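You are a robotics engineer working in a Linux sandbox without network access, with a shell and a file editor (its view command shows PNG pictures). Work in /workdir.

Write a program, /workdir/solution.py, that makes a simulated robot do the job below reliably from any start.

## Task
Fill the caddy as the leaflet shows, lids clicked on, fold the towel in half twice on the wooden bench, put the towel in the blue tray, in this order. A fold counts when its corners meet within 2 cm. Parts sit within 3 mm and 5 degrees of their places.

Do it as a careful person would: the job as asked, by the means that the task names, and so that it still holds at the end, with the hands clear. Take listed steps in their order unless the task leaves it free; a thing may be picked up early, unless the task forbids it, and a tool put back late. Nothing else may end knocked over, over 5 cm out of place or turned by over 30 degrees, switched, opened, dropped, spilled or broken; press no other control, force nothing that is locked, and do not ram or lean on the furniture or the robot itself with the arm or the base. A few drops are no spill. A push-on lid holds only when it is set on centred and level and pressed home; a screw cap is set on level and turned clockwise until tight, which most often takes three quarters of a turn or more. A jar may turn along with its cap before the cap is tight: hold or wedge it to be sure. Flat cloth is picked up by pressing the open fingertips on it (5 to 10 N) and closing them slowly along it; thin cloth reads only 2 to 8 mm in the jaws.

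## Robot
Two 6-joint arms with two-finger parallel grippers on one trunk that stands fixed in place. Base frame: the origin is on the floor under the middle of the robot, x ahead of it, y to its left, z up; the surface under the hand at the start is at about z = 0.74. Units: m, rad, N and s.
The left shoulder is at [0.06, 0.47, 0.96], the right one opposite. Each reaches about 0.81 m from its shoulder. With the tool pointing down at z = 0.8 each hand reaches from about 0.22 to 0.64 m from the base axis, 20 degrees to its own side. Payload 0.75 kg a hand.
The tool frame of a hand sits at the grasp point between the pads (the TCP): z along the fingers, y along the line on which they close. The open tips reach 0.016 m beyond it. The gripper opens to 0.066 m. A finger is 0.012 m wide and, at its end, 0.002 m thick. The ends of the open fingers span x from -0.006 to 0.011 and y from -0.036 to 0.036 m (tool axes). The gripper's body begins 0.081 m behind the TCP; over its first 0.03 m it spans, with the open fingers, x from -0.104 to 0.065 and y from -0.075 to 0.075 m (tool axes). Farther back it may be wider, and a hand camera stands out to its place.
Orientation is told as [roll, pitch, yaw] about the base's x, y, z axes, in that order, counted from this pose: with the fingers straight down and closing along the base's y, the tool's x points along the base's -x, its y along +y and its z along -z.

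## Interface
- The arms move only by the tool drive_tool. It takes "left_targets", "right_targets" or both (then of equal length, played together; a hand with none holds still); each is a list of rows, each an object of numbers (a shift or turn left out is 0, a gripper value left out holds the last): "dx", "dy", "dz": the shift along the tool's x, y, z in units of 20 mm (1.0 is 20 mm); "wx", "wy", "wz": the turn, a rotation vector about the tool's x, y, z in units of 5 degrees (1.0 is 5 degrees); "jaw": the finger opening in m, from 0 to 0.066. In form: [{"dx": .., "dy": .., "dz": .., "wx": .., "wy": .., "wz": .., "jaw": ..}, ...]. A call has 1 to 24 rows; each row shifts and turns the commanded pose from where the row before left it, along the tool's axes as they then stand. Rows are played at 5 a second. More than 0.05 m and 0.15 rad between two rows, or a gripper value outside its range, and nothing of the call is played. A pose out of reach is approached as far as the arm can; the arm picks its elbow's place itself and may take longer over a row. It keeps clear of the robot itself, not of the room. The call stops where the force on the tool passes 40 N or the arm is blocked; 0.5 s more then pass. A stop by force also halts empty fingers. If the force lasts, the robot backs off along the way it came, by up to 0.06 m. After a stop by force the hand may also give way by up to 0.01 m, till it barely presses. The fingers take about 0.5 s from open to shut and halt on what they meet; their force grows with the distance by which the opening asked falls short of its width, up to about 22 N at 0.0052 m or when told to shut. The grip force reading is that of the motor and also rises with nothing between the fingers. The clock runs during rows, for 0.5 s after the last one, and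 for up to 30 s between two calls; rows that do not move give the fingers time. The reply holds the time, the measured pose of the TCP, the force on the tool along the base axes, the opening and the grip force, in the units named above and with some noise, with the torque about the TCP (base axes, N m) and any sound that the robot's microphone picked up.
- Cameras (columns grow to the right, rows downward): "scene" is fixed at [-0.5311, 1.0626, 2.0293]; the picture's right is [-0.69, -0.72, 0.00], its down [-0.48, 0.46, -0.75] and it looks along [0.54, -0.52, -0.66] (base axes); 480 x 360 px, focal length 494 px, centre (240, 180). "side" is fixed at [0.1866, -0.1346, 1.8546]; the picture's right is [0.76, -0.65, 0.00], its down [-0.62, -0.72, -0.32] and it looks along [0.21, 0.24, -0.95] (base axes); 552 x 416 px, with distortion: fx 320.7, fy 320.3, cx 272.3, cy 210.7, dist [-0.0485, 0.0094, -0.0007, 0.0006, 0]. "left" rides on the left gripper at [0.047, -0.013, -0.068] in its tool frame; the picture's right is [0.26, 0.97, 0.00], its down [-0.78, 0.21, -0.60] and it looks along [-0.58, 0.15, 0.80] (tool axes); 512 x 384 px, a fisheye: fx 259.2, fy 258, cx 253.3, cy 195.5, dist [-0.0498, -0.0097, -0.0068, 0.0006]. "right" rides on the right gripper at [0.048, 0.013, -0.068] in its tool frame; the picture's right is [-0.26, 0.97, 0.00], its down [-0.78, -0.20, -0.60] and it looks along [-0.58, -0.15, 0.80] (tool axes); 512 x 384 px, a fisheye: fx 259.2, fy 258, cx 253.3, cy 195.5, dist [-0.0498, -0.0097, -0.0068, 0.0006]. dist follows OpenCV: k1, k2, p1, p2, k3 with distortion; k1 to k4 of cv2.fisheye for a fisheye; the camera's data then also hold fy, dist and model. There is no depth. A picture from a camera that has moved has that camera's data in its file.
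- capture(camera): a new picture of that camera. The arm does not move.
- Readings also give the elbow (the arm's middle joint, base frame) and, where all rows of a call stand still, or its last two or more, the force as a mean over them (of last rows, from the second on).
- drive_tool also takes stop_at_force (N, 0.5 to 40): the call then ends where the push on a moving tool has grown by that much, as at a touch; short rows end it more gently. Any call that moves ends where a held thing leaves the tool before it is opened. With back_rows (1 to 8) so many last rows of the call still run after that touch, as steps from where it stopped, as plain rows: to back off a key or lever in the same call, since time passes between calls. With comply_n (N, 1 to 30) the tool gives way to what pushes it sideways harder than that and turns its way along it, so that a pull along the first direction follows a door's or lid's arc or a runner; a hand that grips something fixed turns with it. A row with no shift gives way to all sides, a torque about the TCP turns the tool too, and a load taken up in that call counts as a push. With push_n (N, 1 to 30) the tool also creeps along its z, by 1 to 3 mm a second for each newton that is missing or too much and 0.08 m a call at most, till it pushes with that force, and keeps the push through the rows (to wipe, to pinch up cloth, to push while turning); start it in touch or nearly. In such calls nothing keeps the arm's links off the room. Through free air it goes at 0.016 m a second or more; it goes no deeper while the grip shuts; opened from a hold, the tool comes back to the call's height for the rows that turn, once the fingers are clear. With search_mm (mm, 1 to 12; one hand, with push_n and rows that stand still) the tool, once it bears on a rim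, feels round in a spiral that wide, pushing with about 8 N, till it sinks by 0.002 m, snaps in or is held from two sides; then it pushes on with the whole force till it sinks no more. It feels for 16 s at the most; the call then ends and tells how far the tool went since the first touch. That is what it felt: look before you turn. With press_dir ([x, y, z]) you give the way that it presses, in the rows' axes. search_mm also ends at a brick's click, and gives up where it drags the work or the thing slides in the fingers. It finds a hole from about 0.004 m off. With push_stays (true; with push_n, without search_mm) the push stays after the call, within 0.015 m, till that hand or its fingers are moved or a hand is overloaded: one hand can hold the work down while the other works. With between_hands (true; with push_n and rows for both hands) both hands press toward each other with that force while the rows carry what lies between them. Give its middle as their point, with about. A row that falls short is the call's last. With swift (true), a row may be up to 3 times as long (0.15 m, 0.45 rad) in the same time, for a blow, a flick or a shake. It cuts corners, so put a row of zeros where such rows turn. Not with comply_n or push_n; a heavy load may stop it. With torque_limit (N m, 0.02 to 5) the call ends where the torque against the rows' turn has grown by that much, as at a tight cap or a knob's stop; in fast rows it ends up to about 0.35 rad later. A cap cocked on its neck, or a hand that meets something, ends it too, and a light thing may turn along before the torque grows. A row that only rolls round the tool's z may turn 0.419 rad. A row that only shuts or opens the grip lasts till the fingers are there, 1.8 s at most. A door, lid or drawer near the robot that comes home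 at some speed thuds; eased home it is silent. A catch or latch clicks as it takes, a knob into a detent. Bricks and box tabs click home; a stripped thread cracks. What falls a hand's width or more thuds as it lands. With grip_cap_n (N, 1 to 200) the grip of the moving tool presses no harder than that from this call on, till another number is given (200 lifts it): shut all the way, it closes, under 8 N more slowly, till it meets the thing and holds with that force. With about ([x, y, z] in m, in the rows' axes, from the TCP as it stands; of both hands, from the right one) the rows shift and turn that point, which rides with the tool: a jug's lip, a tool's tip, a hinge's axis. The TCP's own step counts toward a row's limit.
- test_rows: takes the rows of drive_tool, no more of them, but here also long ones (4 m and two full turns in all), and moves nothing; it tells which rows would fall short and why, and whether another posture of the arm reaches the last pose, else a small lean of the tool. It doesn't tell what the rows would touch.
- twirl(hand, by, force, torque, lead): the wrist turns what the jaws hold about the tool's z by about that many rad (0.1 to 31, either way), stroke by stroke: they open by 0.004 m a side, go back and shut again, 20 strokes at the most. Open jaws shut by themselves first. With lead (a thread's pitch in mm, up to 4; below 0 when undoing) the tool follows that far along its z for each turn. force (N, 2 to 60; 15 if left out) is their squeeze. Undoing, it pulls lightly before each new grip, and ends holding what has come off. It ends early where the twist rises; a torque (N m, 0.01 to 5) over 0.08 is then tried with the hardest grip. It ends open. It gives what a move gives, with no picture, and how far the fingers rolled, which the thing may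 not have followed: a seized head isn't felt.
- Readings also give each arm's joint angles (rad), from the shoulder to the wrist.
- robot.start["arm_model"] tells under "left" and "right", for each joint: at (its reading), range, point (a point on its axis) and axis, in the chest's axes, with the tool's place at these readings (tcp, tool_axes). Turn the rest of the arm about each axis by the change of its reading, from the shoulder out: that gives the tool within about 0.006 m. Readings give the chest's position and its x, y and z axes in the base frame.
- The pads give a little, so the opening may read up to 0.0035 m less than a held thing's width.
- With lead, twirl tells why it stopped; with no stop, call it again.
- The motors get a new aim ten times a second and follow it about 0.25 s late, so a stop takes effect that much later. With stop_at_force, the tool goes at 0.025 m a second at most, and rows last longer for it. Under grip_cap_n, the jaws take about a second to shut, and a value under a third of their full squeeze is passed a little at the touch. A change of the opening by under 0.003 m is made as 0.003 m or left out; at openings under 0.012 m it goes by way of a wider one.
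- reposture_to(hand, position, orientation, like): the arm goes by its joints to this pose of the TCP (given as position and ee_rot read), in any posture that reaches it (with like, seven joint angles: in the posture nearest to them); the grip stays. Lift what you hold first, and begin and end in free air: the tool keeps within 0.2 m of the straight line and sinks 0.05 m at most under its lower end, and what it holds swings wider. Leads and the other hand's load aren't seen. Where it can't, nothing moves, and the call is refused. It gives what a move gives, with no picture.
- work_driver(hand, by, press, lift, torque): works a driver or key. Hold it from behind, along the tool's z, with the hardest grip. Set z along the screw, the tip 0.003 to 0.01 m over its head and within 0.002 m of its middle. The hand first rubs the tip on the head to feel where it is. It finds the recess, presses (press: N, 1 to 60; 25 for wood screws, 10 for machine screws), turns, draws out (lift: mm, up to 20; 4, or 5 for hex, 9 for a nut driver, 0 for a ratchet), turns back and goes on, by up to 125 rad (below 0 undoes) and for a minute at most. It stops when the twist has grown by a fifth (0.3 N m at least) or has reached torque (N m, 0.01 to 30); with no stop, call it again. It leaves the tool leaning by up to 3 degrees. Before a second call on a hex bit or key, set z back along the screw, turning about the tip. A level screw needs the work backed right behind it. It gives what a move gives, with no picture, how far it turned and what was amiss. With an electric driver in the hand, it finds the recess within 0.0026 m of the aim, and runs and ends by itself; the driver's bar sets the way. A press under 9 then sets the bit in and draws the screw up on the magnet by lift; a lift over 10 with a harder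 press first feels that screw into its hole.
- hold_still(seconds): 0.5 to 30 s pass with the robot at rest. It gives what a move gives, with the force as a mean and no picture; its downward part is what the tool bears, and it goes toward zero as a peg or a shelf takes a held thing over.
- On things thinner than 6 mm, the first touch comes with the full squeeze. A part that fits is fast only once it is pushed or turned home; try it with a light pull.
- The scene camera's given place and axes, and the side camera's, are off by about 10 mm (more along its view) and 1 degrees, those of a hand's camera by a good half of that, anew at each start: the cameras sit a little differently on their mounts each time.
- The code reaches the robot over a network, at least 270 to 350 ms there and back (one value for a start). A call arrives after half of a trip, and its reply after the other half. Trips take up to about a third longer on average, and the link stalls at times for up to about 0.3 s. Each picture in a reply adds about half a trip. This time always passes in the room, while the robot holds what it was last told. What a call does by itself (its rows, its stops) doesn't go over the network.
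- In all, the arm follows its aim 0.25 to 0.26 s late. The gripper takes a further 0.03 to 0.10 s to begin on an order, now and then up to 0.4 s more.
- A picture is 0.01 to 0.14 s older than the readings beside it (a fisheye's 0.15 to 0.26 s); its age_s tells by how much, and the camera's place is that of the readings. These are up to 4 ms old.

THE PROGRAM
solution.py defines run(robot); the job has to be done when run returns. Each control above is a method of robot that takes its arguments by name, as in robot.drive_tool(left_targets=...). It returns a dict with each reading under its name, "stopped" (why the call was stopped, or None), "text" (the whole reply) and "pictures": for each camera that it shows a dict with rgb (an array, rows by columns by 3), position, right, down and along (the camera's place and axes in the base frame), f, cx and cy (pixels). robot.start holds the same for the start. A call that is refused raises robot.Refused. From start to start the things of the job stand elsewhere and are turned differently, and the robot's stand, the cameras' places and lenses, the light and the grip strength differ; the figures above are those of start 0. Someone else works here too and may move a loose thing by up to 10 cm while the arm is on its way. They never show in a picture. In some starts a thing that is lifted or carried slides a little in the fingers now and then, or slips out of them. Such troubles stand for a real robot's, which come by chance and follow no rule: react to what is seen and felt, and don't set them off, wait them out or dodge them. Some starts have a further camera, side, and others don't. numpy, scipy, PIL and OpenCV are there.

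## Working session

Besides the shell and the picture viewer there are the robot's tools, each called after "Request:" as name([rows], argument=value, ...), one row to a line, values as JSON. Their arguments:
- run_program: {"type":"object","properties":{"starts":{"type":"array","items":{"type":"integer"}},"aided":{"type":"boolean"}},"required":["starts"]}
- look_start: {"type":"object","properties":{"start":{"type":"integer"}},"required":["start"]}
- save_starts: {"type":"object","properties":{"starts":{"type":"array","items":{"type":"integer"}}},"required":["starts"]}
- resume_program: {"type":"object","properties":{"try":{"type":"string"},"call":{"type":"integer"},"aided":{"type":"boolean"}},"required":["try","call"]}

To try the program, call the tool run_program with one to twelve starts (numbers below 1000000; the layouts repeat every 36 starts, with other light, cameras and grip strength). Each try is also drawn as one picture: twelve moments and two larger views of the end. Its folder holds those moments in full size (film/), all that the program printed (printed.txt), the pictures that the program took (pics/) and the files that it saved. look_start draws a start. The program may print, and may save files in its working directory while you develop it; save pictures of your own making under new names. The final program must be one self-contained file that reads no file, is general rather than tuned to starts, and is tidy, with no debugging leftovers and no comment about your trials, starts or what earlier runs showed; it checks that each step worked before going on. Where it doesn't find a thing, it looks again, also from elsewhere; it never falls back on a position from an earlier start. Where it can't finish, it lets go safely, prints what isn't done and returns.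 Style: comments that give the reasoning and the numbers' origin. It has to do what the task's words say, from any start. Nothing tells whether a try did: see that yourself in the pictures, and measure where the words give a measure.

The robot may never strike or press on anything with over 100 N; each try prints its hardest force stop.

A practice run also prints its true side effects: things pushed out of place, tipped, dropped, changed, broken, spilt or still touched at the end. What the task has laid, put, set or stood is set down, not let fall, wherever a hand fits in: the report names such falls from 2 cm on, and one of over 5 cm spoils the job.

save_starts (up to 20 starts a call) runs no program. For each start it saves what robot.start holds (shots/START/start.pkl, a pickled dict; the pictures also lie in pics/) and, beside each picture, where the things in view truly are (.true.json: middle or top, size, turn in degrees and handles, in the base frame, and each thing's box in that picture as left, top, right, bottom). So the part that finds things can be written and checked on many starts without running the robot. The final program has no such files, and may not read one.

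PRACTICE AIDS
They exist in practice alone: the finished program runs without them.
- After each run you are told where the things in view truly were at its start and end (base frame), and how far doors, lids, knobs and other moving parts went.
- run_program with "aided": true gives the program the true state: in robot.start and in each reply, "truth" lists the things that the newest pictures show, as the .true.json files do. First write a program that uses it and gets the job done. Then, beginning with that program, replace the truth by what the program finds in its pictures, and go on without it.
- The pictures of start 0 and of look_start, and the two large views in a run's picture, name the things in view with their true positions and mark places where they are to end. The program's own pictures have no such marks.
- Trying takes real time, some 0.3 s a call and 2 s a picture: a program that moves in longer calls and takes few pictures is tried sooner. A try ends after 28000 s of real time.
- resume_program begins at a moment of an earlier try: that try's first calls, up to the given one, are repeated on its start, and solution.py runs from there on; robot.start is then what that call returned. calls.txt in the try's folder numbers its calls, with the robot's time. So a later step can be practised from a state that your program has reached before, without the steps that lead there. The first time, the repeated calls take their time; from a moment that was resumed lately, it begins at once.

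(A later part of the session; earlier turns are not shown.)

```bash
cd /workdir; cat src/g_towel.py; cat dev/sol_towel.py; cat dev/var.py
```

```text
# ---------------------------------------------------------------- folding the towel

STRIP = np.array([0.16, 0.46])      # the towel after the first fold
PACKET = np.array([0.16, 0.225])    # and after the second, which takes up some length
TRIES = 3
INSET = {'left': 0.032, 'right': 0.020}
PACKET_PINCH = 0.055
PACKET_TILT = 0.0
HEM_INSET = 0.080
EDGE_TILT = 1.5
OVERSHOOT = 0.005


def find_towel_and_tray(rig):
    """The spread towel lies in the middle of the bench and the tray on its right, give or take 0.15 m."""
    for shift in ((0, 0, 0), (0.03, 0.06, 0.05), (0, -0.05, 0.08)):
        views = survey(rig, shift)
        towel = find_patch(views, cloth_evidence, Patch(rig.bench + [-0.08, 0, 0.002], 0, TOWEL), 0.14, 15 * DEG)
        tray = find_patch(views[1::2], tray_evidence,
                          Patch(at_height(rig.bench - [0.14, 0.365, 0], TRAY_RIM), 0, TRAY), 0.16, 30 * DEG)
        if towel and tray:
            return towel, tray
    raise Trouble(f"the {'tray' if towel else 'towel'} is nowhere to be seen")


def find_near(rig, what, arms, evidence, guess, slack, swing):
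    """Finds a patch from where the hands are, or else from higher up. Returns it and the views."""
    for rise in (0.0, 0.07, 0.07):
        if rise:
            rig.play({arm: arm.path(holding(arm, arm.goal[0] + UP * rise, arm.goal[1]), rest=2) for arm in arms})
        views = {arm: rig.look(arm) for arm in arms}
        patch = find_patch(list(views.values()), evidence, guess, slack, swing)
        if patch:
            return patch, views
        slack, swing = slack + 0.06, swing + 9 * DEG
    raise Trouble(f'the {what} is nowhere to be seen')


def hem_axes(arm, bearing):
    """The fingers close along the towel's short side; the left hand leans away from the caddy beside it."""
    return tool_axes(bearing - arm.side * 90 * DEG, 15 * DEG if arm.side > 0 else 0.0, bearing + 90 * DEG)


def pinch_midline(rig, towel):
    """Takes the towel halfway along both short sides. Returns the two points, or None."""
    ahead, across = towel.ways
    points = {arm: towel.middle + across * arm.side * (TOWEL[1] / 2 - INSET[arm.name]) for arm in rig.arms}
    axes = {arm: hem_axes(arm, towel.bearing) for arm in rig.arms}
    # From high up a hand sees both long edges; from low down it sees to the millimetre where it is on the checks.
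    rig.play({arm: arm.path(holding(arm, at_height(points[arm], 0.97), tool_axes(towel.bearing - arm.side * 90 * DEG)),
                            rest=2) for arm in rig.arms})
    rig.robot.tag='high'  #D
    high = {arm: rig.look(arm) for arm in rig.arms}
    there = find_patch(list(high.values()), cloth_evidence, towel, 0.06, 3 * DEG)
    print('towel shift',there and there.middle-towel.middle,there and (there.bearing-towel.bearing)/DEG)  #D
    if there is None or np.linalg.norm(there.middle - towel.middle) > 0.025:     # it has been moved
        return None
    middles = {arm: halfway(high[arm], points[arm], ahead, TOWEL[0]) for arm in rig.arms}
    if all(middle is None for middle in middles.values()):
        return None
    points = {arm: either(middles[arm], points[arm]) for arm in rig.arms}
    rig.play({arm: arm.path(holding(arm, at_height(points[arm], 0.815), axes[arm]), jaw=PINCH, rest=2)
              for arm in rig.arms})
    rig.robot.tag='low'  #D
    points = {arm: either(same_spot(high[arm], points[arm], rig.look(arm)), points[arm]) for arm in rig.arms}
    return points if pinch(rig, {arm: (points[arm], axes[arm]) for arm in rig.arms}, PINCH) else None


def strip_place(towel, tray, caddy):
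    """The middle of the first fold: level with the tray, no nearer than the hands can lean, and with
    room for a finger between the strip's ends and the tray and the caddy, as far as these leave any."""
    right = tray.grid(0.01)[..., 1].max() + 0.03 + TOWEL[1] / 2
    left = surfaces([caddy])[:, 1].min() - 0.02 - TOWEL[1] / 2
    y = np.clip(towel.middle[1], right, left) if right < left else max(0.4 * left + 0.6 * right, right - 0.012)
    return np.array([max(0.31, tray.middle[0] - 0.09), y, BENCH_Z])


def first_fold(rig, caddy):
    """Lifts the towel by its midline, so that the halves hang together, and lays it down with the fold nearest."""
    for _ in range(TRIES):
        towel, tray = find_towel_and_tray(rig)
        log_towel(rig,'start')  #D
        points = pinch_midline(rig, towel)
        if points:
            rig.play({arm: arm.path(holding(arm, at_height(points[arm], 0.905), hem_axes(arm, towel.bearing)),
                                    step=0.015, rest=0) for arm in rig.arms})
            break
        rig.play({arm: arm.path(holding(arm, at_height(arm.goal[0], 0.97), arm.goal[1])) for arm in rig.arms})
    else:
        raise Trouble('the towel cannot be picked up')
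    half = np.linalg.norm(points[rig.left] - points[rig.right]) / 2 - 0.002
    fold = strip_place(towel, tray, caddy)
    lay_down(rig, {arm: (fold + [0, arm.side * half, 0], hem_axes(arm, 0.0)) for arm in rig.arms}, AHEAD, 0.14, 25 * DEG)
    rig.play({arm: arm.path(holding(arm, fold + [0.02, arm.side * 0.17, 0.19], TOOL_DOWN), jaw=OPEN, rest=2)
              for arm in rig.arms})
    log_towel(rig,'fold 1')  #D
    return Patch(fold + [0.055, 0, 0.002], 0, STRIP), tray


def second_fold(rig, strip, tray):
    """The right hand takes the strip's right end and lays it on the left one, corner on corner."""
    left, right = rig.arms
    inset, gap = HEM_INSET, 0.004   # taken midway between hem and fold; nearer the hem, the end comes to lie askew
    for _ in range(TRIES):
        rig.robot.tag='strip'  #D
        strip, views = find_near(rig, 'folded towel', rig.arms, cloth_evidence, strip, 0.05, 9 * DEG)
        ahead, across = strip.ways
        corners = {arm: strip.middle + ahead * STRIP[0] / 2 + across * arm.side * STRIP[1] / 2 for arm in rig.arms}
        corners = {arm: either(cloth_corner(views[arm], corner, ahead, across * arm.side), corner)
                   for arm, corner in corners.items()}
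        across = unit(corners[left] - corners[right])
        ahead = np.cross(across, UP)
        rig.move(left, (np.array([corners[left][0] - 0.12, 0.22, 0.95]), tool_axes(-30 * DEG)))
        edge = pinch_edge(rig, right, corners[right] - ahead * inset, -across, EDGE_PINCH, EDGE_TILT * DEG, gap)
        print('two jaw',right.opening)  #D
        if edge is not None:
            break
        rig.move(right, holding(right, at_height(strip.middle - across * 0.17 - ahead * 0.035, 0.93), TOOL_DOWN), jaw=OPEN)
    else:
        raise Trouble("the towel's end cannot be picked up")
    axes = tool_axes(angle_of(ahead))

    def tips(point, z):
        return holding(right, at_height(point, z), axes)

    # The right hand doesn't reach the left end, so it first draws the strip along to beside the tray.
    held = edge + across * (EDGE_PINCH - gap)
    drawn = max(0.0, corners[left][1] - (tray.middle[1] + TRAY[1] / 2 + PACKET[1] + 0.04))
    snap(rig,'held',right)  #D
    rig.move(right, (at_height(held - across * 0.04, 0.80), axes), (at_height(held - across * (drawn - 0.12), 0.985), axes),
             step=0.012, rest=2)
    snap(rig,'up')  #D
    if not holds_cloth(right):
        raise Trouble('the towel slipped out of the fingers')
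    corner = corners[left] - across * drawn
    rig.move(left, holding(left, at_height(corner - ahead * 0.10 + across * 0.05, 0.90), tool_axes(-30 * DEG)), rest=2)
    rig.robot.tag='static'  #D
    corner = either(cloth_corner(rig.look(left), corner, ahead, across, 0.06), corner)
    rig.move(left, (np.array([0.33, 0.30, 0.98]), tool_axes(-30 * DEG)))
    offset = ahead * (inset - 0.004) + across * (EDGE_PINCH - OVERSHOOT)    # from the fingertips to the held corner
    rig.move(right, tips(corner - offset - across * 0.20, 0.95), tips(corner - offset - across * 0.12, 0.90),
             step=0.012, rest=2)
    # The right hand's own view has the same error as its reach.
    corner = either(cloth_corner(rig.look(right), corner, ahead, across, 0.02), corner)
    end = corner - offset
    rig.move(right, tips(end - across * 0.04, 0.82), tips(end, 0.758), step=0.012, rest=2)
    snap(rig,'laid',right)  #D
    rig.grip([right], [0.01, 0.02, 0.03, 0.03])
    rig.move(right, tips(end + across * 0.01, 0.754), tips(end + across * 0.06, 0.754), step=0.01, rest=0)   # smooths it
    packet = Patch(corner - across * PACKET[1] / 2 - ahead * PACKET[0] / 2, angle_of(ahead), PACKET)
    rig.move(right, (right.goal[0] + UP * 0.06, None), tips(packet.middle - ahead * 0.04, 0.93), jaw=0.03, rest=0)
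    rig.move(right, right.goal, jaw=OPEN, rest=2)
    snap(rig,'fold 2')  #D
    return packet


def put_in_tray(rig, packet, tray):
    """Draws the towel over the tray's rim by its last fold. Hanging free, its layers would fan out."""
    right, gap = rig.right, 0.006
    for _ in range(TRIES):
        rig.robot.tag='packet'  #D
        packet, views = find_near(rig, 'folded towel', [right], cloth_evidence, packet, 0.07, 12 * DEG)
        ahead, across = packet.ways
        length = either(cloth_end(views[right], packet.middle, across, PACKET[1] / 2), PACKET[1] / 2)
        rig.move(right, holding(right, at_height(tray.middle + [-0.06, 0.06, 0], 0.95), TOOL_DOWN), rest=2)
        rig.robot.tag='tray'  #D
        tray, _ = find_near(rig, 'tray', [right], tray_evidence, tray, 0.11, 12 * DEG)
        edge = pinch_edge(rig, right, packet.middle - across * PACKET[1] / 2, -across, PACKET_PINCH, PACKET_TILT * DEG, gap)
        if edge is not None:
            break
        rig.move(right, holding(right, at_height(packet.middle - ahead * 0.04, 0.93), TOOL_DOWN), jaw=OPEN, rest=2)
    else:
        raise Trouble('the folded towel cannot be picked up')
    held = edge + across * (PACKET_PINCH - gap)
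    trailing = (packet.middle - held) @ across + length
    print('four jaw',right.opening,'trail',trailing); snap(rig,'held',right)  #D
    line = tray.middle + tray.ways[0] * np.clip((held - tray.middle) @ tray.ways[0], -0.03, 0.03)

    def tips(point, z, bearing=tray.bearing):
        return holding(right, at_height(point, z), tool_axes(bearing))

    # The open end has to drop in clear of the left wall, which is 0.103 m from the middle.
    end = 0.103 - 0.014 - trailing
    rig.move(right, tips(held - across * 0.015, 0.79, packet.bearing), tips(held - across * 0.06, 0.84, packet.bearing),
             tips(line + tray.ways[1] * 0.02, 0.84), tips(line + tray.ways[1] * end, TRAY_FLOOR + 0.033), step=0.012)
    snap(rig,'across',right)  #D
    rig.move(right, tips(line + tray.ways[1] * max(end + 0.005, -0.08), TRAY_FLOOR + 0.016), step=0.008)
    release_cloth(rig, [right])
    rig.move(right, (at_height(tray.middle - AHEAD * 0.09, 0.93), TOOL_DOWN), jaw=OPEN, rest=2)
    snap(rig,'in tray',right)  #D
exec(open('/workdir/dev/x.py').read())
exec(open('/workdir/dev/var.py').read())
def close_look(rig,tag,C):
    r=rig.right
    rig.move(r,holding(r,at_height(C.mean(0)-[0.07,0.035,0],0.84),TOOL_DOWN),jaw=OPEN,rest=2); return snap(rig,tag,r)
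def fix(rig,tag,C,ground,least):
    r=rig.right; C=close_look(rig,tag+' before',C)
    lag=C[:,1].max()-C[0,1]-0.003
    if lag>least:
        stroke(rig,r,C[0]-[0.05,0.035,0],np.array([0,lag,0]),ground); C=close_look(rig,tag+' after',C)
    return C
def run(robot):
    sp=Spy(robot); rig=Rig(sp); n=startno(); vary(n)
    t=[t for t in robot.start['truth'] if 'caddy' in t['name']]
    caddy=Caddy(at_height(t[0]['centre'],.74),about_z((t[0]['yaw']+90)*DEG)) if t else Caddy([0.35,0.4,.74])
    try:
        strip,tray=first_fold(rig,caddy); packet=second_fold(rig,strip,tray)
        r=rig.right; g=r.goal; fix(rig,'bench',log_towel(rig,'x'),0.74,0.008); rig.move(r,g,jaw=OPEN,rest=2)
        put_in_tray(rig,packet,tray); fix(rig,'tray',log_towel(rig,'x'),0.745,0.004)
    finally: sp.save()
def vary(n):
    global PACKET_PINCH,PACKET_TILT,HEM_INSET
    PACKET_PINCH,PACKET_TILT=[(0.055,-3),(0.038,-3),(0.055,-8)][n%3]
    HEM_INSET=[0.070,0.096][n%2]
    print('VAR',PACKET_PINCH,PACKET_TILT,HEM_INSET)
```

```bash
cd /workdir; cat src/a_base.py
```

```text
import copy
import functools
import math

import cv2
import numpy as np
from scipy.optimize import least_squares
from scipy.spatial.transform import Rotation

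DEG = math.pi / 180
UP = np.array([0.0, 0.0, 1.0])
BENCH_Z = 0.74
OPEN = 0.066    # widest opening of the jaws
TIP = 0.016     # the fingertips reach this far beyond the TCP
TOOL_DOWN = np.diag([-1.0, 1.0, -1.0])
SIDE = {'left': 1, 'right': -1}


class Trouble(Exception):
    """A step cannot be finished; the text says why."""


# ---------------------------------------------------------------- geometry

def turn(vector):
    return cv2.Rodrigues(np.array(vector, float))[0]


def turns(vectors):
    return Rotation.from_rotvec(vectors).as_matrix()


def turn_of(matrix):
    return Rotation.from_matrix(matrix).as_rotvec()


def about_z(angle):
    return turn(UP * angle)


def along(angle):
    return np.array([math.cos(angle), math.sin(angle), 0.0])


def angle_of(vector):
    return math.atan2(vector[1], vector[0])


def wrap(angle, period=2 * math.pi):
    return (angle + period / 2) % period - period / 2


def unit(vector):
    return vector / (np.linalg.norm(vector, axis=-1, keepdims=True) + 1e-12)


def either(found, expected):
    return expected if found is None else found


def at_height(point, z):
    return np.array([point[0], point[1], z])


def tool_axes(yaw=0.0, lean=0.0, towards=None):
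    """Fingers down and turned by yaw, then leaned so that they point towards that bearing."""
    towards = yaw if towards is None else towards
    return turn(np.cross(along(towards), UP) * lean) @ about_z(yaw) @ TOOL_DOWN


def between(first, last, count, jaw):
    """So many rows (position, axes, jaw) that lead evenly from one pose to the other."""
    twist = turn_of(last[1] @ first[1].T)
    return [(first[0] + (last[0] - first[0]) * t, turn(twist * t) @ first[1], jaw)
            for t in np.arange(1, count + 1) / count]


class Camera:
    """A hand camera (OpenCV's fisheye model) at a place."""

    def __init__(self, lens, position, axes):
        self.lens, self.position, self.axes = lens, position, axes
        self.focal = np.array([lens['f'], lens['fy']])
        self.centre = np.array([lens['cx'], lens['cy']])

    def moved(self, shift=0.0, twist=(0.0, 0.0, 0.0)):
        return Camera(self.lens, self.position + shift, turn(twist) @ self.axes)

    def _stretch(self, angle):
        square, k = np.minimum(angle, 1.35) ** 2, self.lens['dist']   # the series fails past 1.35 rad
        return 1 + square * (k[0] + square * (k[1] + square * (k[2] + square * k[3])))

    def project(self, points):
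        local = (points - self.position) @ self.axes
        radius = np.hypot(local[..., 0], local[..., 1]) + 1e-12
        angle = np.arctan2(radius, local[..., 2])
        return local[..., :2] * (angle * self._stretch(angle) / radius)[..., None] * self.focal + self.centre

    def rays(self, pixels):
        flat = (np.asarray(pixels, float) - self.centre) / self.focal
        angle = radius = np.linalg.norm(flat, axis=-1, keepdims=True) + 1e-12
        for _ in range(10):
            angle = radius / self._stretch(angle)
        return np.concatenate([flat * np.sin(angle) / radius, np.cos(angle)], -1) @ self.axes.T

    def on_plane(self, pixels, z=BENCH_Z):
        rays = self.rays(pixels)
        return self.position + rays * (z - self.position[2]) / np.minimum(rays[..., 2:], -1e-3)


def sample(image, pixels, border=cv2.BORDER_REPLICATE):
    """The image's values at these pixel places (any array of them), interpolated."""
    flat = np.asarray(pixels, np.float32).reshape(-1, 2)
    count = len(flat)
    rows = np.resize(flat, (count // 1000 + 1, 1000, 2))    # remap takes under 32767 a side
    values = cv2.remap(image, rows, None, cv2.INTER_LINEAR, borderMode=border)
    return values.reshape(-1, *image.shape[2:])[:count].reshape(pixels.shape[:-1] + image.shape[2:])


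def fill_hull(mask, pixels, value=1):
    corners = np.round(np.clip(pixels, -3000, 3000) * 8).astype(np.int32).reshape(-1, 2)
    cv2.fillConvexPoly(mask, cv2.convexHull(corners), value, shift=3)


def grow(mask, pixels):
    """The mask widened by so many pixels, or narrowed if the number is negative."""
    disc = cv2.getStructuringElement(cv2.MORPH_ELLIPSE, (2 * abs(pixels) + 1,) * 2)
    return (cv2.dilate if pixels > 0 else cv2.erode)(mask.astype(np.uint8), disc) > 0


# ---------------------------------------------------------------- the gripper as its own camera sees it

def finger_edges():
    """Points and directions along the outline of the open fingers' ends, and each one's side."""
    corners = np.array([[[8.61, 1, 16], [14.67, 14.03, -14]],       # mm, tool axes, from the pad's face;
                        [[8.61, 0, 16], [-1.31, 0, 16]],            # measured in the hand cameras' pictures
                        [[-1.31, 0, 16], [-11.78, 2.75, -14]]]) / 1000 + [0, OPEN / 2, 0]
    steps = np.linspace(0.15, 0.85, 9)[:, None]
    points = np.vstack([a + (b - a) * steps for a, b in corners])
    ways = np.repeat(unit(corners[:, 1] - corners[:, 0]) * [[-1], [1], [1]], len(steps), 0)
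    mirror = [1, -1, 1]
    return np.vstack([points * mirror, points]), np.vstack([ways * mirror, ways]), np.repeat([-1, 1], len(points))


def find_mount(picture, side):
    """The camera's true place on the gripper (tool axes), from the black fingers' outline."""
    axes = np.array([[0.256 * side, 0.967, 0], [-0.776, 0.205 * side, -0.596], [-0.576, 0.153 * side, 0.803]]).T
    told = Camera(picture, np.array([0.0475, -0.0126 * side, -0.0685]), Rotation.from_matrix(axes).as_matrix())
    light = cv2.GaussianBlur(picture['rgb'].astype(np.float32), (0, 0), 0.7).max(-1)
    points, ways, sides = finger_edges()

    def outline(x):
        camera = told.moved(x[:3], x[3:])
        pixels = camera.project(points)
        tangent = unit(camera.project(points + ways * 1e-3) - pixels)
        return pixels, tangent[:, ::-1] * [-1, 1] * sides[:, None]

    # Mounts are off by 5 mm or so, which is many pixels at this range: search a grid first.
    grid = np.mgrid[-20:21:2, -20:21:2, -24:25:3].reshape(3, -1).T / 1000
    normals = outline(np.zeros(6))[1][::2]
    pixels = told.project(points[::2] - grid[:, None])
    soft = np.log(cv2.GaussianBlur(light, (0, 0), 1.5) + 15)
    contrast = sample(soft, pixels + 4 * normals) - sample(soft, pixels - 4 * normals)
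    x = np.r_[grid[np.argmax(contrast.sum(1))], 0, 0, 0]
    for span in (8, 4, 2):
        pixels, normals = outline(x)
        steps = np.arange(-span - 1.5, span + 1.51, 0.25)
        profile = sample(light, pixels[:, None] + normals[:, None] * steps[:, None])
        rise = (profile[:, 6:] - profile[:, :-6]) / (profile[:, :-6] + 60) ** 0.3
        found = pixels + normals * steps[3:-3][np.argmax(rise, 1), None]
        x = least_squares(lambda x: np.r_[((outline(x)[0] - found) * normals).sum(1), x[:3] * 43, x[3:] * 250],
                          x, loss='soft_l1', x_scale=1e-3).x
    return told.moved(x[:3], x[3:])


# Sections through a finger from its tip back: z, x from and to, y from and to (mm, from the pad's face).
FINGER = np.array([[16, -1.5, 8.7, 0, 1.5], [-14, -12, 14.8, 2, 14.2], [-42, -21, 25, 5, 29], [-70, -30, 27, 8, 40]])


def finger_sections(opening):
    """Corners of the sections of both fingers (finger, section, corner, xyz) in tool axes."""
    one = np.array([[[x, y + opening * 500, z] for x in (x0, x1) for y in (y0, y1)] for z, x0, x1, y0, y1 in FINGER])
    return np.array([one, one * [1, -1, 1]]) / 1000


def hidden_pixels(mount, opening, shape):
    """Where a hand camera sees its own fingers, or nothing as the lens's circle ends."""
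    mask = np.zeros(shape, np.uint8)
    for finger in finger_sections(opening):
        for a, b in zip(finger, finger[1:]):
            for t in (0, 0.25, 0.5, 0.75):
                fill_hull(mask, mount.project(np.vstack([a + (b - a) * t, a + (b - a) * (t + 0.25)])))
    rows, columns = np.indices(shape)
    return (mask > 0) | (np.hypot(columns - mount.centre[0], rows - mount.centre[1]) > 0.96 * mount.focal[0])


# ---------------------------------------------------------------- the arms

# Friction holds a joint until its command is this far ahead (measured by stepping to and fro).
PLAY = np.array([0.27, 0.40, 0.30, 0.08, 0.06, 0.22]) * DEG
SHOULDER_PLAY = 1.25 * DEG      # for each metre of reach, as the shoulder's friction grows with its load
STIFFNESS = np.array([250, 250, 227, 100, 70, 70])    # N m per rad, measured by pressing on the bench
LOWEST_ELBOW = np.array([0.302, 0.047])     # out and up from the shoulder at that joint's end (from the arm's model)
FOREARM = 0.30
SPARE_REACH = 0.018     # kept for droop and control


def camera_place(picture):
    axes = np.array([picture['right'], picture['down'], picture['along']]).T
    return np.array(picture['position']), Rotation.from_matrix(axes).as_matrix()


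def step_between(first, second):
    """The shift and the turn from one pose to the other, in the axes of the first."""
    return first[1].T @ (second[0] - first[0]), turn_of(first[1].T @ second[1])


def as_row(shift, twist):
    return dict(zip(('dx', 'dy', 'dz', 'wx', 'wy', 'wz'), map(float, (*(shift / 0.02), *(twist / (5 * DEG))))))


class Arm:
    """One arm: its kinematics, its last readings and what is known about their error."""

    def __init__(self, robot, name):
        start = robot.start
        self.robot, self.name, self.side = robot, name, SIDE[name]
        self.shoulder = np.array([0.06, 0.47 * self.side, 0.96])
        model = start['arm_model'][name]
        self.real = [i for i, axis in enumerate(model['axis']) if np.linalg.norm(axis) > 0.5]   # one is a dummy
        self.joint_axes, self.joint_points, self.zero, self.limits = (
            np.array(model[key], float)[self.real] for key in ('axis', 'point', 'at', 'range'))
        chest = np.array(start['chest position'])
        self.joint_points += chest
        self.tool = np.array(model['tcp']) + chest, Rotation.from_matrix(np.array(model['tool_axes']).T).as_matrix()
        self.hand_length = np.linalg.norm(np.cross(self.tool[0] - self.joint_points[4], self.joint_axes[4]))
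        self.mount = find_mount(start['pictures'][name], self.side)
        self.wrist_error = np.zeros(3)
        self.wood = None
        self.read(start)
        position, axes = camera_place(start['pictures'][name])
        self.from_camera = axes.T @ (self.reading[0] - position), axes.T @ self.reading[1]
        self.jaw, self.droop = OPEN, np.zeros(6)
        self.halt()
        self.command = self.reading[0], TOOL_DOWN    # the hands start out told to point straight down

    def read(self, reply):
        def value(key):
            return np.array(reply[f'{self.name}_{key}'], float)
        self.reading = value('position'), Rotation.from_euler('xyz', value('ee_rot')).as_matrix() @ TOOL_DOWN
        self.joints, self.force = value('joint angles')[self.real], value('contact_force')
        self.opening = float(value('opening'))

    def read_camera(self, picture):
        """A picture tells the newest pose; the arm creeps on for a moment after a move."""
        position, axes = camera_place(picture)
        self.reading = position + axes @ self.from_camera[0], axes @ self.from_camera[1]

    def forward(self, joints):
        """The tool's position, axes and Jacobian at these joint angles."""
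        axes, shift, spins, pivots = np.eye(3), np.zeros(3), [], []
        for axis, point, angle in zip(self.joint_axes, self.joint_points, joints - self.zero):
            spins.append(axes @ axis)
            pivots.append(axes @ point + shift)
            step = turn(axis * angle)
            shift, axes = shift + axes @ (point - step @ point), axes @ step
        position = axes @ self.tool[0] + shift
        return position, axes @ self.tool[1], np.vstack([np.cross(spins, position - pivots).T, np.array(spins).T])

    def inverse(self, position, axes, joints):
        """Joint angles near the given ones for this pose, and whether they reach it."""
        for _ in range(30):
            here, facing, jacobian = self.forward(joints)
            error = np.r_[position - here, turn_of(axes @ facing.T)]
            if np.abs(error).max() < 2e-5:
                return joints, True
            step = np.linalg.solve(jacobian.T @ jacobian + 1e-5 * np.eye(6), jacobian.T @ error)
            joints = joints + step / max(1.0, np.abs(step).max() / 0.4)
        return joints, False

    def wrist_axes(self, joints):
        return self.forward(joints)[2][3:, 3:].T

    def skew(self, joints):
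        """The turn from the read to the true tool axes. It acts like offsets of the three wrist joints."""
        first, second, third = map(turn, self.wrist_axes(joints) * self.wrist_error[:, None])
        return first @ second @ third

    @property
    def position(self):
        return self.reading[0]

    @property
    def axes(self):
        return self.skew(self.joints) @ self.reading[1]

    def solve(self, position, axes, joints):
        """The joint readings at which the tool truly has this pose, and whether the arm gets there."""
        for _ in range(2):
            joints, reached = self.inverse(position, self.skew(joints).T @ axes, joints)
        return joints, reached

    def spare_reach(self, position, axes):
        """How much farther out the wrist could go than it is in this true pose."""
        skew = about_z(angle_of(position - self.shoulder) - angle_of(self.position - self.shoulder))
        skew = skew @ self.skew(self.joints) @ skew.T
        wrist = position - skew.T @ axes[:, 2] * self.hand_length - self.shoulder
        wrist = np.array([math.hypot(*wrist[:2]), wrist[2]])
        if angle_of(wrist) > angle_of(LOWEST_ELBOW):
            return np.linalg.norm(LOWEST_ELBOW) + FOREARM - np.linalg.norm(wrist)
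        return FOREARM - np.linalg.norm(wrist - LOWEST_ELBOW) if wrist[0] > LOWEST_ELBOW[0] else FOREARM

    def leaned(self, position, axes, way=None):
        """These axes, with the fingers leaned along that way (or outward) just enough to reach the position."""
        way = unit((position - self.shoulder) * [1, 1, 0]) if way is None else way
        for lean in np.arange(0, 60 * DEG, DEG):
            leaning = turn(np.cross(way, UP) * lean) @ axes
            if self.spare_reach(position, leaning) >= SPARE_REACH:
                break
        return leaning

    def row(self, position, axes, jaw, push=0.0):
        """The drive_tool row to this true pose, pressing down with so many newtons.

        The command leads each joint by its friction, its droop and what it gives under the push.
        """
        joints, _ = self.solve(position, axes, self.aim)
        play = np.maximum(PLAY, np.eye(6)[1] * SHOULDER_PLAY * math.hypot(*(position - self.shoulder)[:2]))
        self.lead = np.clip(self.lead + 20 * (joints - self.aim), -play, play)
        jacobian = self.forward(joints)[2]
        extra = jacobian @ (self.lead + self.droop - push * jacobian[2] / STIFFNESS)
        steps = step_between(self.command, (position + extra[:3], turn(extra[3:]) @ self.skew(joints).T @ axes))
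        # A row may step 0.05 m and 0.15 rad; what is left over goes into the next one.
        shift, twist = (step / max(1.0, np.linalg.norm(step) / most) for step, most in zip(steps, (0.049, 0.147)))
        self.command = self.command[0] + self.command[1] @ shift, self.command[1] @ turn(twist)
        self.aim, self.goal, self.jaw = joints, (position, axes), jaw
        return {**as_row(shift, twist), 'jaw': float(jaw)}

    def meets_body(self, joints):
        """Whether the robot keeps the hand out of this posture, or out of a press from it, to spare its own body."""
        position, axes, _ = self.forward(joints)
        if position[0] > 0.30:
            return False
        poses = [self.command, (np.array([0.36, position[1], 0.95]), axes), (position - [0.009, 0, 0.01], axes)]
        rows = [as_row(*step_between(*pair)) for pair in zip(poses, poses[1:])]
        return "robot's body" in self.robot.test_rows(**{f'{self.name}_targets': rows})['text']

    def learn_droop(self):
        """In free air, whatever the joints miss their aim by is droop, unless the robot has cut a command short."""
        joints, _ = self.inverse(*self.reading, self.joints)
        missed = self.droop + self.aim - joints
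        self.droop, self.aim = np.clip(missed, -3 * DEG, 3 * DEG), joints
        if (missed != self.droop).any():
            extra = self.forward(joints)[2] @ (self.lead + self.droop)
            self.command = self.reading[0] + extra[:3], turn(extra[3:]) @ self.reading[1]

    def halt(self):
        """After a stop the robot takes the measured pose as its command."""
        self.command, self.goal, self.lead = self.reading, (self.position, self.axes), np.zeros(6)
        self.aim, _ = self.inverse(*self.reading, self.joints)

    def path(self, *poses, step=0.035, jaw=None, rest=1):
        """Rows (position, axes, jaw) straight on through these poses; axes of None stay as they are."""
        position, axes = self.goal
        rows = []
        for target, facing in poses:
            twist = np.zeros(3) if facing is None else turn_of(facing @ axes.T)
            count = max(1, math.ceil(np.linalg.norm(target - position) / step), math.ceil(np.linalg.norm(twist) / 0.11))
            rows += between((position, axes), (target, turn(twist) @ axes), count, self.jaw if jaw is None else jaw)
            position, axes, _ = rows[-1]
        return rows + rows[-1:] * rest


# ---------------------------------------------------------------- pictures

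def wood_colour(colours):
    """The yellowest of the common colours on the bench: the towel, tray and leaflet are all bluer than wood."""
    blues = np.arange(-1.2, 0.4, 0.01)
    shares = np.array([np.mean(np.abs(colours[:, 1] - blue) < 0.05) for blue in blues])
    first = np.argmax(shares > min(0.12, 0.9 * shares.max()))
    blue = blues[first + np.argmax(shares[first:first + 15])]
    return np.median(colours[np.abs(colours[:, 1] - blue) < 0.08], 0)


class View:
    """A hand camera's picture with the arm's state at that moment.

    Its tint holds log(R/G), log(B/G) and the mean log brightness, all relative to the bench's wood,
    so that they don't depend on the light or on the camera's colour cast.
    """

    def __init__(self, arm, picture):
        self.arm, self.joints, self.reading, self.opening = arm, arm.joints, arm.reading, arm.opening
        self.rgb = picture['rgb']
        self.hidden = hidden_pixels(arm.mount, arm.opening, self.rgb.shape[:2])
        self.place(arm.axes)
        logs = np.log(cv2.GaussianBlur(self.rgb.astype(np.float32), (0, 0), 0.8) + 8)
        colours = np.dstack([logs[..., 0] - logs[..., 1], logs[..., 2] - logs[..., 1], logs.mean(-1)])
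        if arm.wood is None:
            bench = self.camera.project(np.mgrid[0.3:0.8:0.005, -0.58:0.6:0.005, BENCH_Z:1].reshape(3, -1).T)
            shown = sample((~self.hidden).astype(np.float32), bench, cv2.BORDER_CONSTANT) > 0.99
            arm.wood = wood_colour(sample(colours, bench[shown]))
        self.wood = arm.wood
        for width in (1.3, 1.0, 0.7):
            near = colours[(np.abs(colours - self.wood) < np.array([0.09, 0.15, 0.45]) * width).all(-1) & ~self.hidden]
            if len(near) > 3000:
                self.wood = np.median(near, 0)
        self.tint = (colours - self.wood).astype(np.float32)

    def place(self, axes):
        self.axes = axes
        mount = self.arm.mount
        self.camera = Camera(mount.lens, self.reading[0] + axes @ mount.position, axes @ mount.axes)

    def hide(self, points):
        """Leaves out what lies behind the thing that these points span."""
        mask = self.hidden.astype(np.uint8)
        fill_hull(mask, self.camera.project(points))
        self.hidden = mask > 0

    def clear(self):
        """1 where an edge can be measured: away from the fingers and the picture's rim."""
        return np.pad(~grow(self.hidden, 3)[3:-3, 3:-3], 3).astype(np.float32)

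    def smooth(self):
        return cv2.GaussianBlur(self.rgb.astype(np.float32), (0, 0), 0.7)

    def contrast(self):
        """The colour gradient's products xx, xy and yy, scaled so that faint edges count nearly as much as hard ones."""
        soft = cv2.GaussianBlur(self.smooth, (0, 0), 1.0)
        down, right = np.gradient(soft, axis=(0, 1))
        tensor = np.dstack([(a * b).sum(-1) for a, b in ((right, right), (right, down), (down, down))])
        return tensor * self.clear[..., None] / (np.sqrt(tensor[..., :1] + tensor[..., 2:]) + 3) ** 1.3

    def paints(self):
        """For each paint, 1 where it shows and -1 where it doesn't. The limits hold 98 in 100 of its pixels."""
        red, blue, light = np.moveaxis(self.tint, -1, 0)
        warm = (red > 0.14) & (red < 0.55)
        rules = {'red': red > 0.55,
                 'blue': (red < -0.12) & (blue > 0.58),
                 'yellow': (np.abs(red) < 0.14) & (blue < -0.65) & (light > -1.2),
                 'orange': warm & (blue < -0.8) & (light > blue - 0.05),
                 'brown': warm & (blue < -0.25) & (light < np.minimum(blue - 0.05, -0.8)),
                 'white': (red > -0.36) & (red < -0.03) & (blue > 0.12) & (blue < 0.55) & (light > -0.9),
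                 'caddy': (red + 0.27 * blue > 0.07) & (red < 0.4) & (np.abs(blue) < 0.5) & (light < 0.05),
                 'hollow': light < cv2.GaussianBlur(light, (0, 0), 14) - 0.1,
                 'wood': self.is_wood()}
        return {paint: np.where(rule, 1.0, -1.0) for paint, rule in rules.items()}

    def is_wood(self):
        red, blue, light = np.moveaxis(self.tint, -1, 0)
        return (np.abs(red) < 0.085) & (np.abs(blue) < 0.17) & (np.abs(light) < 0.6) & ~self.hidden

    def at(self, points, image):
        """What this image of the view holds where these points show; 0 where they cannot be seen."""
        image = np.where(self.hidden if image.ndim == 2 else self.hidden[..., None], 0, image).astype(np.float32)
        return sample(image, self.camera.project(points), cv2.BORDER_CONSTANT)


# ---------------------------------------------------------------- the robot

class Rig:
    """The robot's controls, in true poses."""

    def __init__(self, robot):
        self.robot = robot
        self.left, self.right = self.arms = [Arm(robot, name) for name in SIDE]
        self.text = ''

    def call(self, control, **arguments):
        reply = getattr(self.robot, control)(**arguments)
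        for arm in self.arms:
            arm.read(reply)
        self.text += reply['text']
        return reply

    def play(self, paths, free=True, **options):
        """Plays the arms' paths together. False if the robot stopped short."""
        self.text = ''
        length = max(map(len, paths.values()))
        for first in range(0, length, 24):
            rows = {f'{arm.name}_targets': [arm.row(*path[min(i, len(path) - 1)])
                                            for i in range(first, min(first + 24, length))]
                    for arm, path in paths.items()}
            if self.call('drive_tool', **rows, **options)['stopped'] or 'out of reach' in self.text:
                for arm in paths:
                    arm.halt()
                return False
        if free:
            for arm in paths:
                arm.learn_droop()
        return True

    def move(self, arm, *poses, step=0.035, jaw=None, rest=1, **options):
        return self.play({arm: arm.path(*poses, step=step, jaw=jaw, rest=rest)}, **options)

    def grip(self, arms, openings):
        """Works the fingers through these openings while the arms stay as they are. False if cut short."""
        self.text = ''
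        rows = [{'jaw': float(jaw)} for jaw in openings]
        stopped = self.call('drive_tool', **{f'{arm.name}_targets': rows for arm in arms})['stopped']
        for arm in arms:
            arm.jaw = rows[-1]['jaw']
            if stopped:
                arm.halt()
        return not stopped

    def look(self, arm):
        picture = self.robot.capture(camera=arm.name)['pictures'][arm.name]
        arm.read_camera(picture)
        return View(arm, picture)
```

```bash
cd /workdir; cat src/e_clothsee.py src/i_run.py; cat dev/x.py; cat dev/ed.py; cat dev/cl.py; cat dev/tv.py; cat dev/sol_all.py
```

```text
# ---------------------------------------------------------------- seeing the towel and the tray

TOWEL = np.array([0.32, 0.46])      # spread out, along x and y
TRAY = np.array([0.286, 0.216])     # outside of its rim
TRAY_RIM, TRAY_FLOOR = 0.77, 0.745


class Patch:
    """A level rectangle: its middle, the bearing of its first side, and its size."""

    def __init__(self, middle, bearing, size):
        self.middle, self.bearing, self.size = middle, bearing, np.array(size)
        self.ways = np.array([along(bearing), along(bearing + 90 * DEG)])

    def grid(self, step):
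        first, second = (np.arange(-round(side / step / 2), round(side / step / 2) + 1) * step for side in self.size)
        return self.middle + first[:, None, None] * self.ways[0] + second[:, None] * self.ways[1]


def tray_evidence(view):
    """1 where the view shows the tray's blue, -1 elsewhere."""
    return np.where((view.tint[..., 0] < -0.36) & (view.tint[..., 1] > 0.6), 1.0, -1.0)


def cloth_evidence(view):
    """1 where the view shows cloth, whose white and red are both bluer than wood; -1 on wood or the tray."""
    red, blue, light = np.moveaxis(view.tint, -1, 0)
    evidence = np.where(light > -1.1, np.clip((blue - 0.17) / 0.1, -1, 1), 0)
    return np.where(tray_evidence(view) > 0, -1, evidence)


def find_patch(views, evidence, guess, slack, swing):
    """The rectangle near the guess that is best filled with the evidence and best framed by its lack."""
    step, frame = 0.003, 5
    images = [evidence(view) for view in views]
    inner = tuple(np.round(guess.size[::-1] / step).astype(int) // 2 * 2 + 1)
    outer = tuple(side + 2 * frame for side in inner)
    best = None
    for bearing in guess.bearing + np.arange(-swing, swing + 1e-6, 1.5 * DEG):
        points = Patch(guess.middle, bearing, guess.size + 2 * (slack + frame * step)).grid(step)
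        votes = np.clip(sum(view.at(points, image) for view, image in zip(views, images)), -1, 1)
        inside, whole = (cv2.boxFilter(votes, -1, box, normalize=False, borderType=cv2.BORDER_CONSTANT)
                         for box in (inner, outer))
        filled = inside / np.prod(inner)
        score = filled - 0.5 * (whole - inside) / (np.prod(outer) - np.prod(inner))
        cell = np.unravel_index(np.argmax(score), score.shape)
        if best is None or score[cell] > best[0]:
            best = score[cell], filled[cell], Patch(points[cell], bearing, guess.size)
    return best[2] if best[1] > 0.45 else None


def cloth_end(view, point, way, expected, slack=0.035):
    """How far the cloth reaches from the point along that way; None unless its edge shows against the ground."""
    reach = np.arange(expected - slack, expected + slack, 0.001)
    points = point + reach[:, None, None] * way + np.linspace(-0.012, 0.012, 9)[:, None] * np.cross(UP, way)
    profile = view.at(points, cloth_evidence(view)).mean(1)
    drop = np.convolve(profile, np.repeat([-1, 1], 8) / 16, 'valid')     # over 8 mm on either side
    if drop.max() < 0.6:
        return None
    return reach[np.argmax(drop) + 8] - 0.0005


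def halfway(view, point, way, length):
    """The point moved along that way to halfway between the cloth's two edges; None if neither shows."""
    ahead, behind = (cloth_end(view, point, sign * way, length / 2) for sign in (1, -1))
    shifts = [sign * (end - length / 2) for sign, end in ((1, ahead), (-1, behind)) if end is not None]
    return point + way * np.mean(shifts) if shifts else None


def same_spot(far_view, point, near_view):
    """Where the near view shows the bit of cloth that the far view shows at this point, by its checks.

    The checks repeat every 40 mm, so the search stays within 16 mm.
    """
    span, size = 16, 0.11
    pattern = []
    for view, side in ((far_view, size), (near_view, size + span / 500)):
        points = Patch(point, 0.0, (side, side)).grid(0.001)
        cloth = view.at(points, cloth_evidence(view)) > 0.5
        if cloth.mean() < 0.15:
            return None
        red = np.minimum(view.at(points, view.tint[..., 0]), 0.35)
        pattern.append(np.where(cloth, red - red[cloth].mean(), 0).astype(np.float32))
    match = cv2.matchTemplate(pattern[1], pattern[0], cv2.TM_CCORR_NORMED)
    cell = np.array(np.unravel_index(np.argmax(match), match.shape))
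    same_spot.debug = match.max(), cell - span  #D
    if match.max() < 0.25 or np.abs(cell - span).max() == span:
        return None
    return point + np.r_[cell - span, 0] / 1000


def cloth_corner(view, corner, first, second, slack=0.035):
    """The cloth's corner near this one, from its two edges, whose outward ways are given; None if one is hidden."""
    for _ in range(2):
        for way, other in ((first, second), (second, first)):
            end = cloth_end(view, corner - other * 0.035, way, 0.0, slack)
            if end is None:
                return None
            corner = corner + way * end
    return corner


# ---------------------------------------------------------------- the job

def let_go(rig, filler):
    """Sets down what the hands hold and takes them up, clear of the work."""
    try:
        if filler.item:
            filler.put_down()
        arms = [arm for arm in rig.arms if arm.jaw < 0.001 and not filler.item]     # shut on the towel
        if arms:
            rig.play({arm: arm.path(holding(arm, at_height(arm.goal[0], BENCH_Z + 0.035), arm.goal[1]), step=0.012)
                      for arm in arms}, free=False)
            release_cloth(rig, arms)
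        rig.play({arm: arm.path(holding(arm, at_height(arm.goal[0], max(arm.goal[0][2], 0.95)), arm.goal[1]), step=0.015)
                  for arm in rig.arms})
    except (Trouble, rig.robot.Refused) as trouble:
        print(f'The hands could not be cleared: {trouble}.')


def run(robot):
    rig = Rig(robot)
    filler = Filler(rig)
    undone = ['filling the caddy', 'the first fold', 'the second fold', 'putting the towel in the tray']
    try:
        filler.fill()
        undone.pop(0)
        strip, tray = first_fold(rig, filler.caddy)
        undone.pop(0)
        packet = second_fold(rig, strip, tray)
        undone.pop(0)
        put_in_tray(rig, packet, tray)
        print('Done: the caddy is filled and the folded towel lies in the tray.')
    except (Trouble, robot.Refused) as trouble:
        print(f"Stopped, as {trouble}. Not done: {', '.join(undone)}.")
        let_go(rig, filler)
# experiment harness: final modules plus logging
import sys,os,glob,pickle; sys.path[:0]=['/workdir/dev']
import numpy as np
np.set_printoptions(precision=4, suppress=True, linewidth=200)
for f in sorted(glob.glob('/workdir/src/[a-z]_*.py')): exec(compile(open(f).read(),f,'exec'),globals())
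def startno(): return int(os.getcwd().split('start')[-1].split('_')[0])
class Spy:
    def __init__(s,robot):
        s.r=robot; s.start=robot.start; s.Refused=robot.Refused; s.log=[]; s.pics=[]; s.last=robot.start; s.tag=''; s.truth=robot.start.get('truth')
        sys.stdout=open('out.txt','w',buffering=1)
    def __getattr__(s,name):
        def f(**kw):
            r=getattr(s.r,name)(**kw); s.log.append(dict(name=name,kw=kw,reply={k:v for k,v in r.items() if k!='pictures'})); s.truth=r.get('truth')
            if 'left_position' in r: s.last=r
            if name=='capture':
                p=dict(r['pictures'][kw['camera']]); p.update(cam=kw['camera'],tag=s.tag,truth=r.get('truth'),reading={k:v for k,v in s.last.items() if k not in('pictures','truth','text')},call=len(s.log)); s.pics.append(p)
            if r.get('stopped'): print(f'[{len(s.log)}] STOPPED',r['stopped'])
            for l in r['text'].split('\n'):
                if 'heard' in l or 'short' in l: print(f'[{len(s.log)}]',l[:200])
            return r
        return f
    def save(s): pickle.dump(dict(start=s.start,log=s.log,pics=s.pics),open('log.pkl','wb'))
    def thing(s,name): return [t for t in s.truth or [] if t['name']==name]
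def show(rig,arm,tag=''):
    print(f"[{len(rig.robot.log)}] t={rig.robot.last['t']} {tag} {arm.name[0]} p={arm.position} e={((arm.position-arm.goal[0])*1000).round(1)} eR={np.degrees(turn_of(arm.axes@arm.goal[1].T)).round(1)} F={arm.force} jaw={arm.opening}")
def log_towel(rig,tag,cam='scene'):
    sp=rig.robot; sp.tag=tag; sp.capture(camera=cam); t=sp.thing('towel')
    if not t: print(tag,'towel not seen'); return
    t=t[0]; C=np.array(t['own_corners']); d=lambda i,j:int(1000*np.linalg.norm(C[i]-C[j]))
    print(f'[{len(sp.log)}]',tag,'corners',(C*1000).round().astype(int).tolist(),'top',t['top_z'],'open',t['lies_open'],'d01',d(0,1),'d23',d(2,3),'d03',d(0,3),'d12',d(1,2),{k:v for k,v in t.items() if k not in('name','centre','corners','own_corners','top_z','lies_open','box')} or ''); return C
def snap(rig,tag,*arms):
    C=log_towel(rig,tag)
    for a in arms: rig.look(a)
    return C
def tell(rig,tag,s,q,T=None):
    T=[t for t in (T or rig.robot.truth or []) if s.name in t['name'] and 'centre' in t]; txt=''
    if T:
        h=getattr(s,'height',0.03 if s.name=='caddy' else 0.265); c=s.world(UP*h/2); t=min(T,key=lambda t:np.linalg.norm(t['centre']-c))
        txt=f"err {((c-t['centre'])*1000).round(1)} true {t['centre']} tilt {t.get('tilt')}"+''.join(f' {k}={v}' for k,v in t.items() if k not in('name','centre','size','yaw','tilt','foot_top_z','box'))
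    print(f'[{len(rig.robot.log)}] {tag} {s.name} q={q:.2f} tilt={np.degrees(s.axes[:2,2]).round(1)}',txt)
def sub(f,a,b,n=1):
    s=open(f).read(); assert s.count(a)>=1,(f,a)
    if n==1: assert s.count(a)==1,(f,a,s.count(a))
    open(f,'w').write(s.replace(a,b))
def between(f,a,b,new):
    s=open(f).read(); assert s.count(a)==1,(f,a,s.count(a)); i=s.index(a); j=s.index(b,i) if b else len(s)
    open(f,'w').write(s[:i]+new+s[j:])
A,B,C,D,E,F,G,H,I=('/workdir/src/'+n+'.py' for n in('a_base','b_calib','c_shapes','d_find','e_clothsee','f_cloth','g_towel','h_caddy','i_run'))
import sys,re,glob,numpy as np
# compact cloth log: corners relative to corner 0
for d in sorted(glob.glob(f'/workdir/runs/{sys.argv[1]}*'),key=lambda d:int(re.search(r'start(\d+)',d)[1])):
    print('==',d.split('/')[-1])
    for l in open(d+'/out.txt'):
        m=re.match(r'\[(\d+)\] (.*) corners (\[\[.*\]\]) top (\S+) open (\S+)',l)
        if m and re.search(sys.argv[2],m[2]):
            C=np.array(eval(m[3])); sp=max(np.linalg.norm(a-b) for a in C for b in C)
            if sp<150: print(f'  {m[2]:8s}',C[0].tolist(),*[(c-C[0]).tolist() for c in C[1:]],'spread',int(sp),'top',m[4])
            else: print(f'  {m[2]:8s}',C[0].tolist(),(C[1]-C[0]).tolist(),C[3].tolist(),(C[2]-C[3]).tolist(),'top',m[4])
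        elif len(sys.argv)>3 and re.search(sys.argv[3],l): print('    ',re.sub(r' +',' ',re.sub(r' p=\[.*?\]| eR=\[.*?\]| t=\S+','',l))[:150].strip())
# towel pictures of runs: tv.py "run run" "tag|tag" cam cols scale
import sys,re
from sheet import *
ims=[];lab=[]
for run in sys.argv[1].split():
    P=load(run)['pics']; first=[i for i,p in enumerate(P) if p['tag']==(sys.argv[6] if len(sys.argv)>6 else 'start')]; first=first[0] if first else 0
    for i,p in enumerate(P):
        if i>=first and re.fullmatch(sys.argv[2],p['tag']) and p['cam'] in sys.argv[3].split():
            im=p['rgb']
            if p['cam'] in('scene','side'):
                t=[t for t in p['truth'] if t['name']=='towel']
                if t and 'box' in t[0]:
                    b=np.array(t[0]['box']); c=(b[:2]+b[2:])//2; r=max(40,(b[2:]-b[:2]).max()*0.62); x0=int(np.clip(c[0]-r*4/3,0,im.shape[1]-r*8/3)); y0=int(np.clip(c[1]-r,0,im.shape[0]-2*r)); x0,y0=max(x0,0),max(y0,0)
                    im=cv2.resize(im[y0:int(y0+2*r),x0:int(x0+r*8/3)],(512,384),interpolation=cv2.INTER_CUBIC)
            ims.append(im); lab.append(f"{run.split('start')[-1]} {p['call']} {p['tag']}")
sheet(ims,int(sys.argv[4]),float(sys.argv[5]),lab); print(len(ims))
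exec(open('/workdir/dev/x.py').read())
whole=run
def run(robot):
    sp=Spy(robot)
    try: whole(sp)
    finally: sp.save()
```

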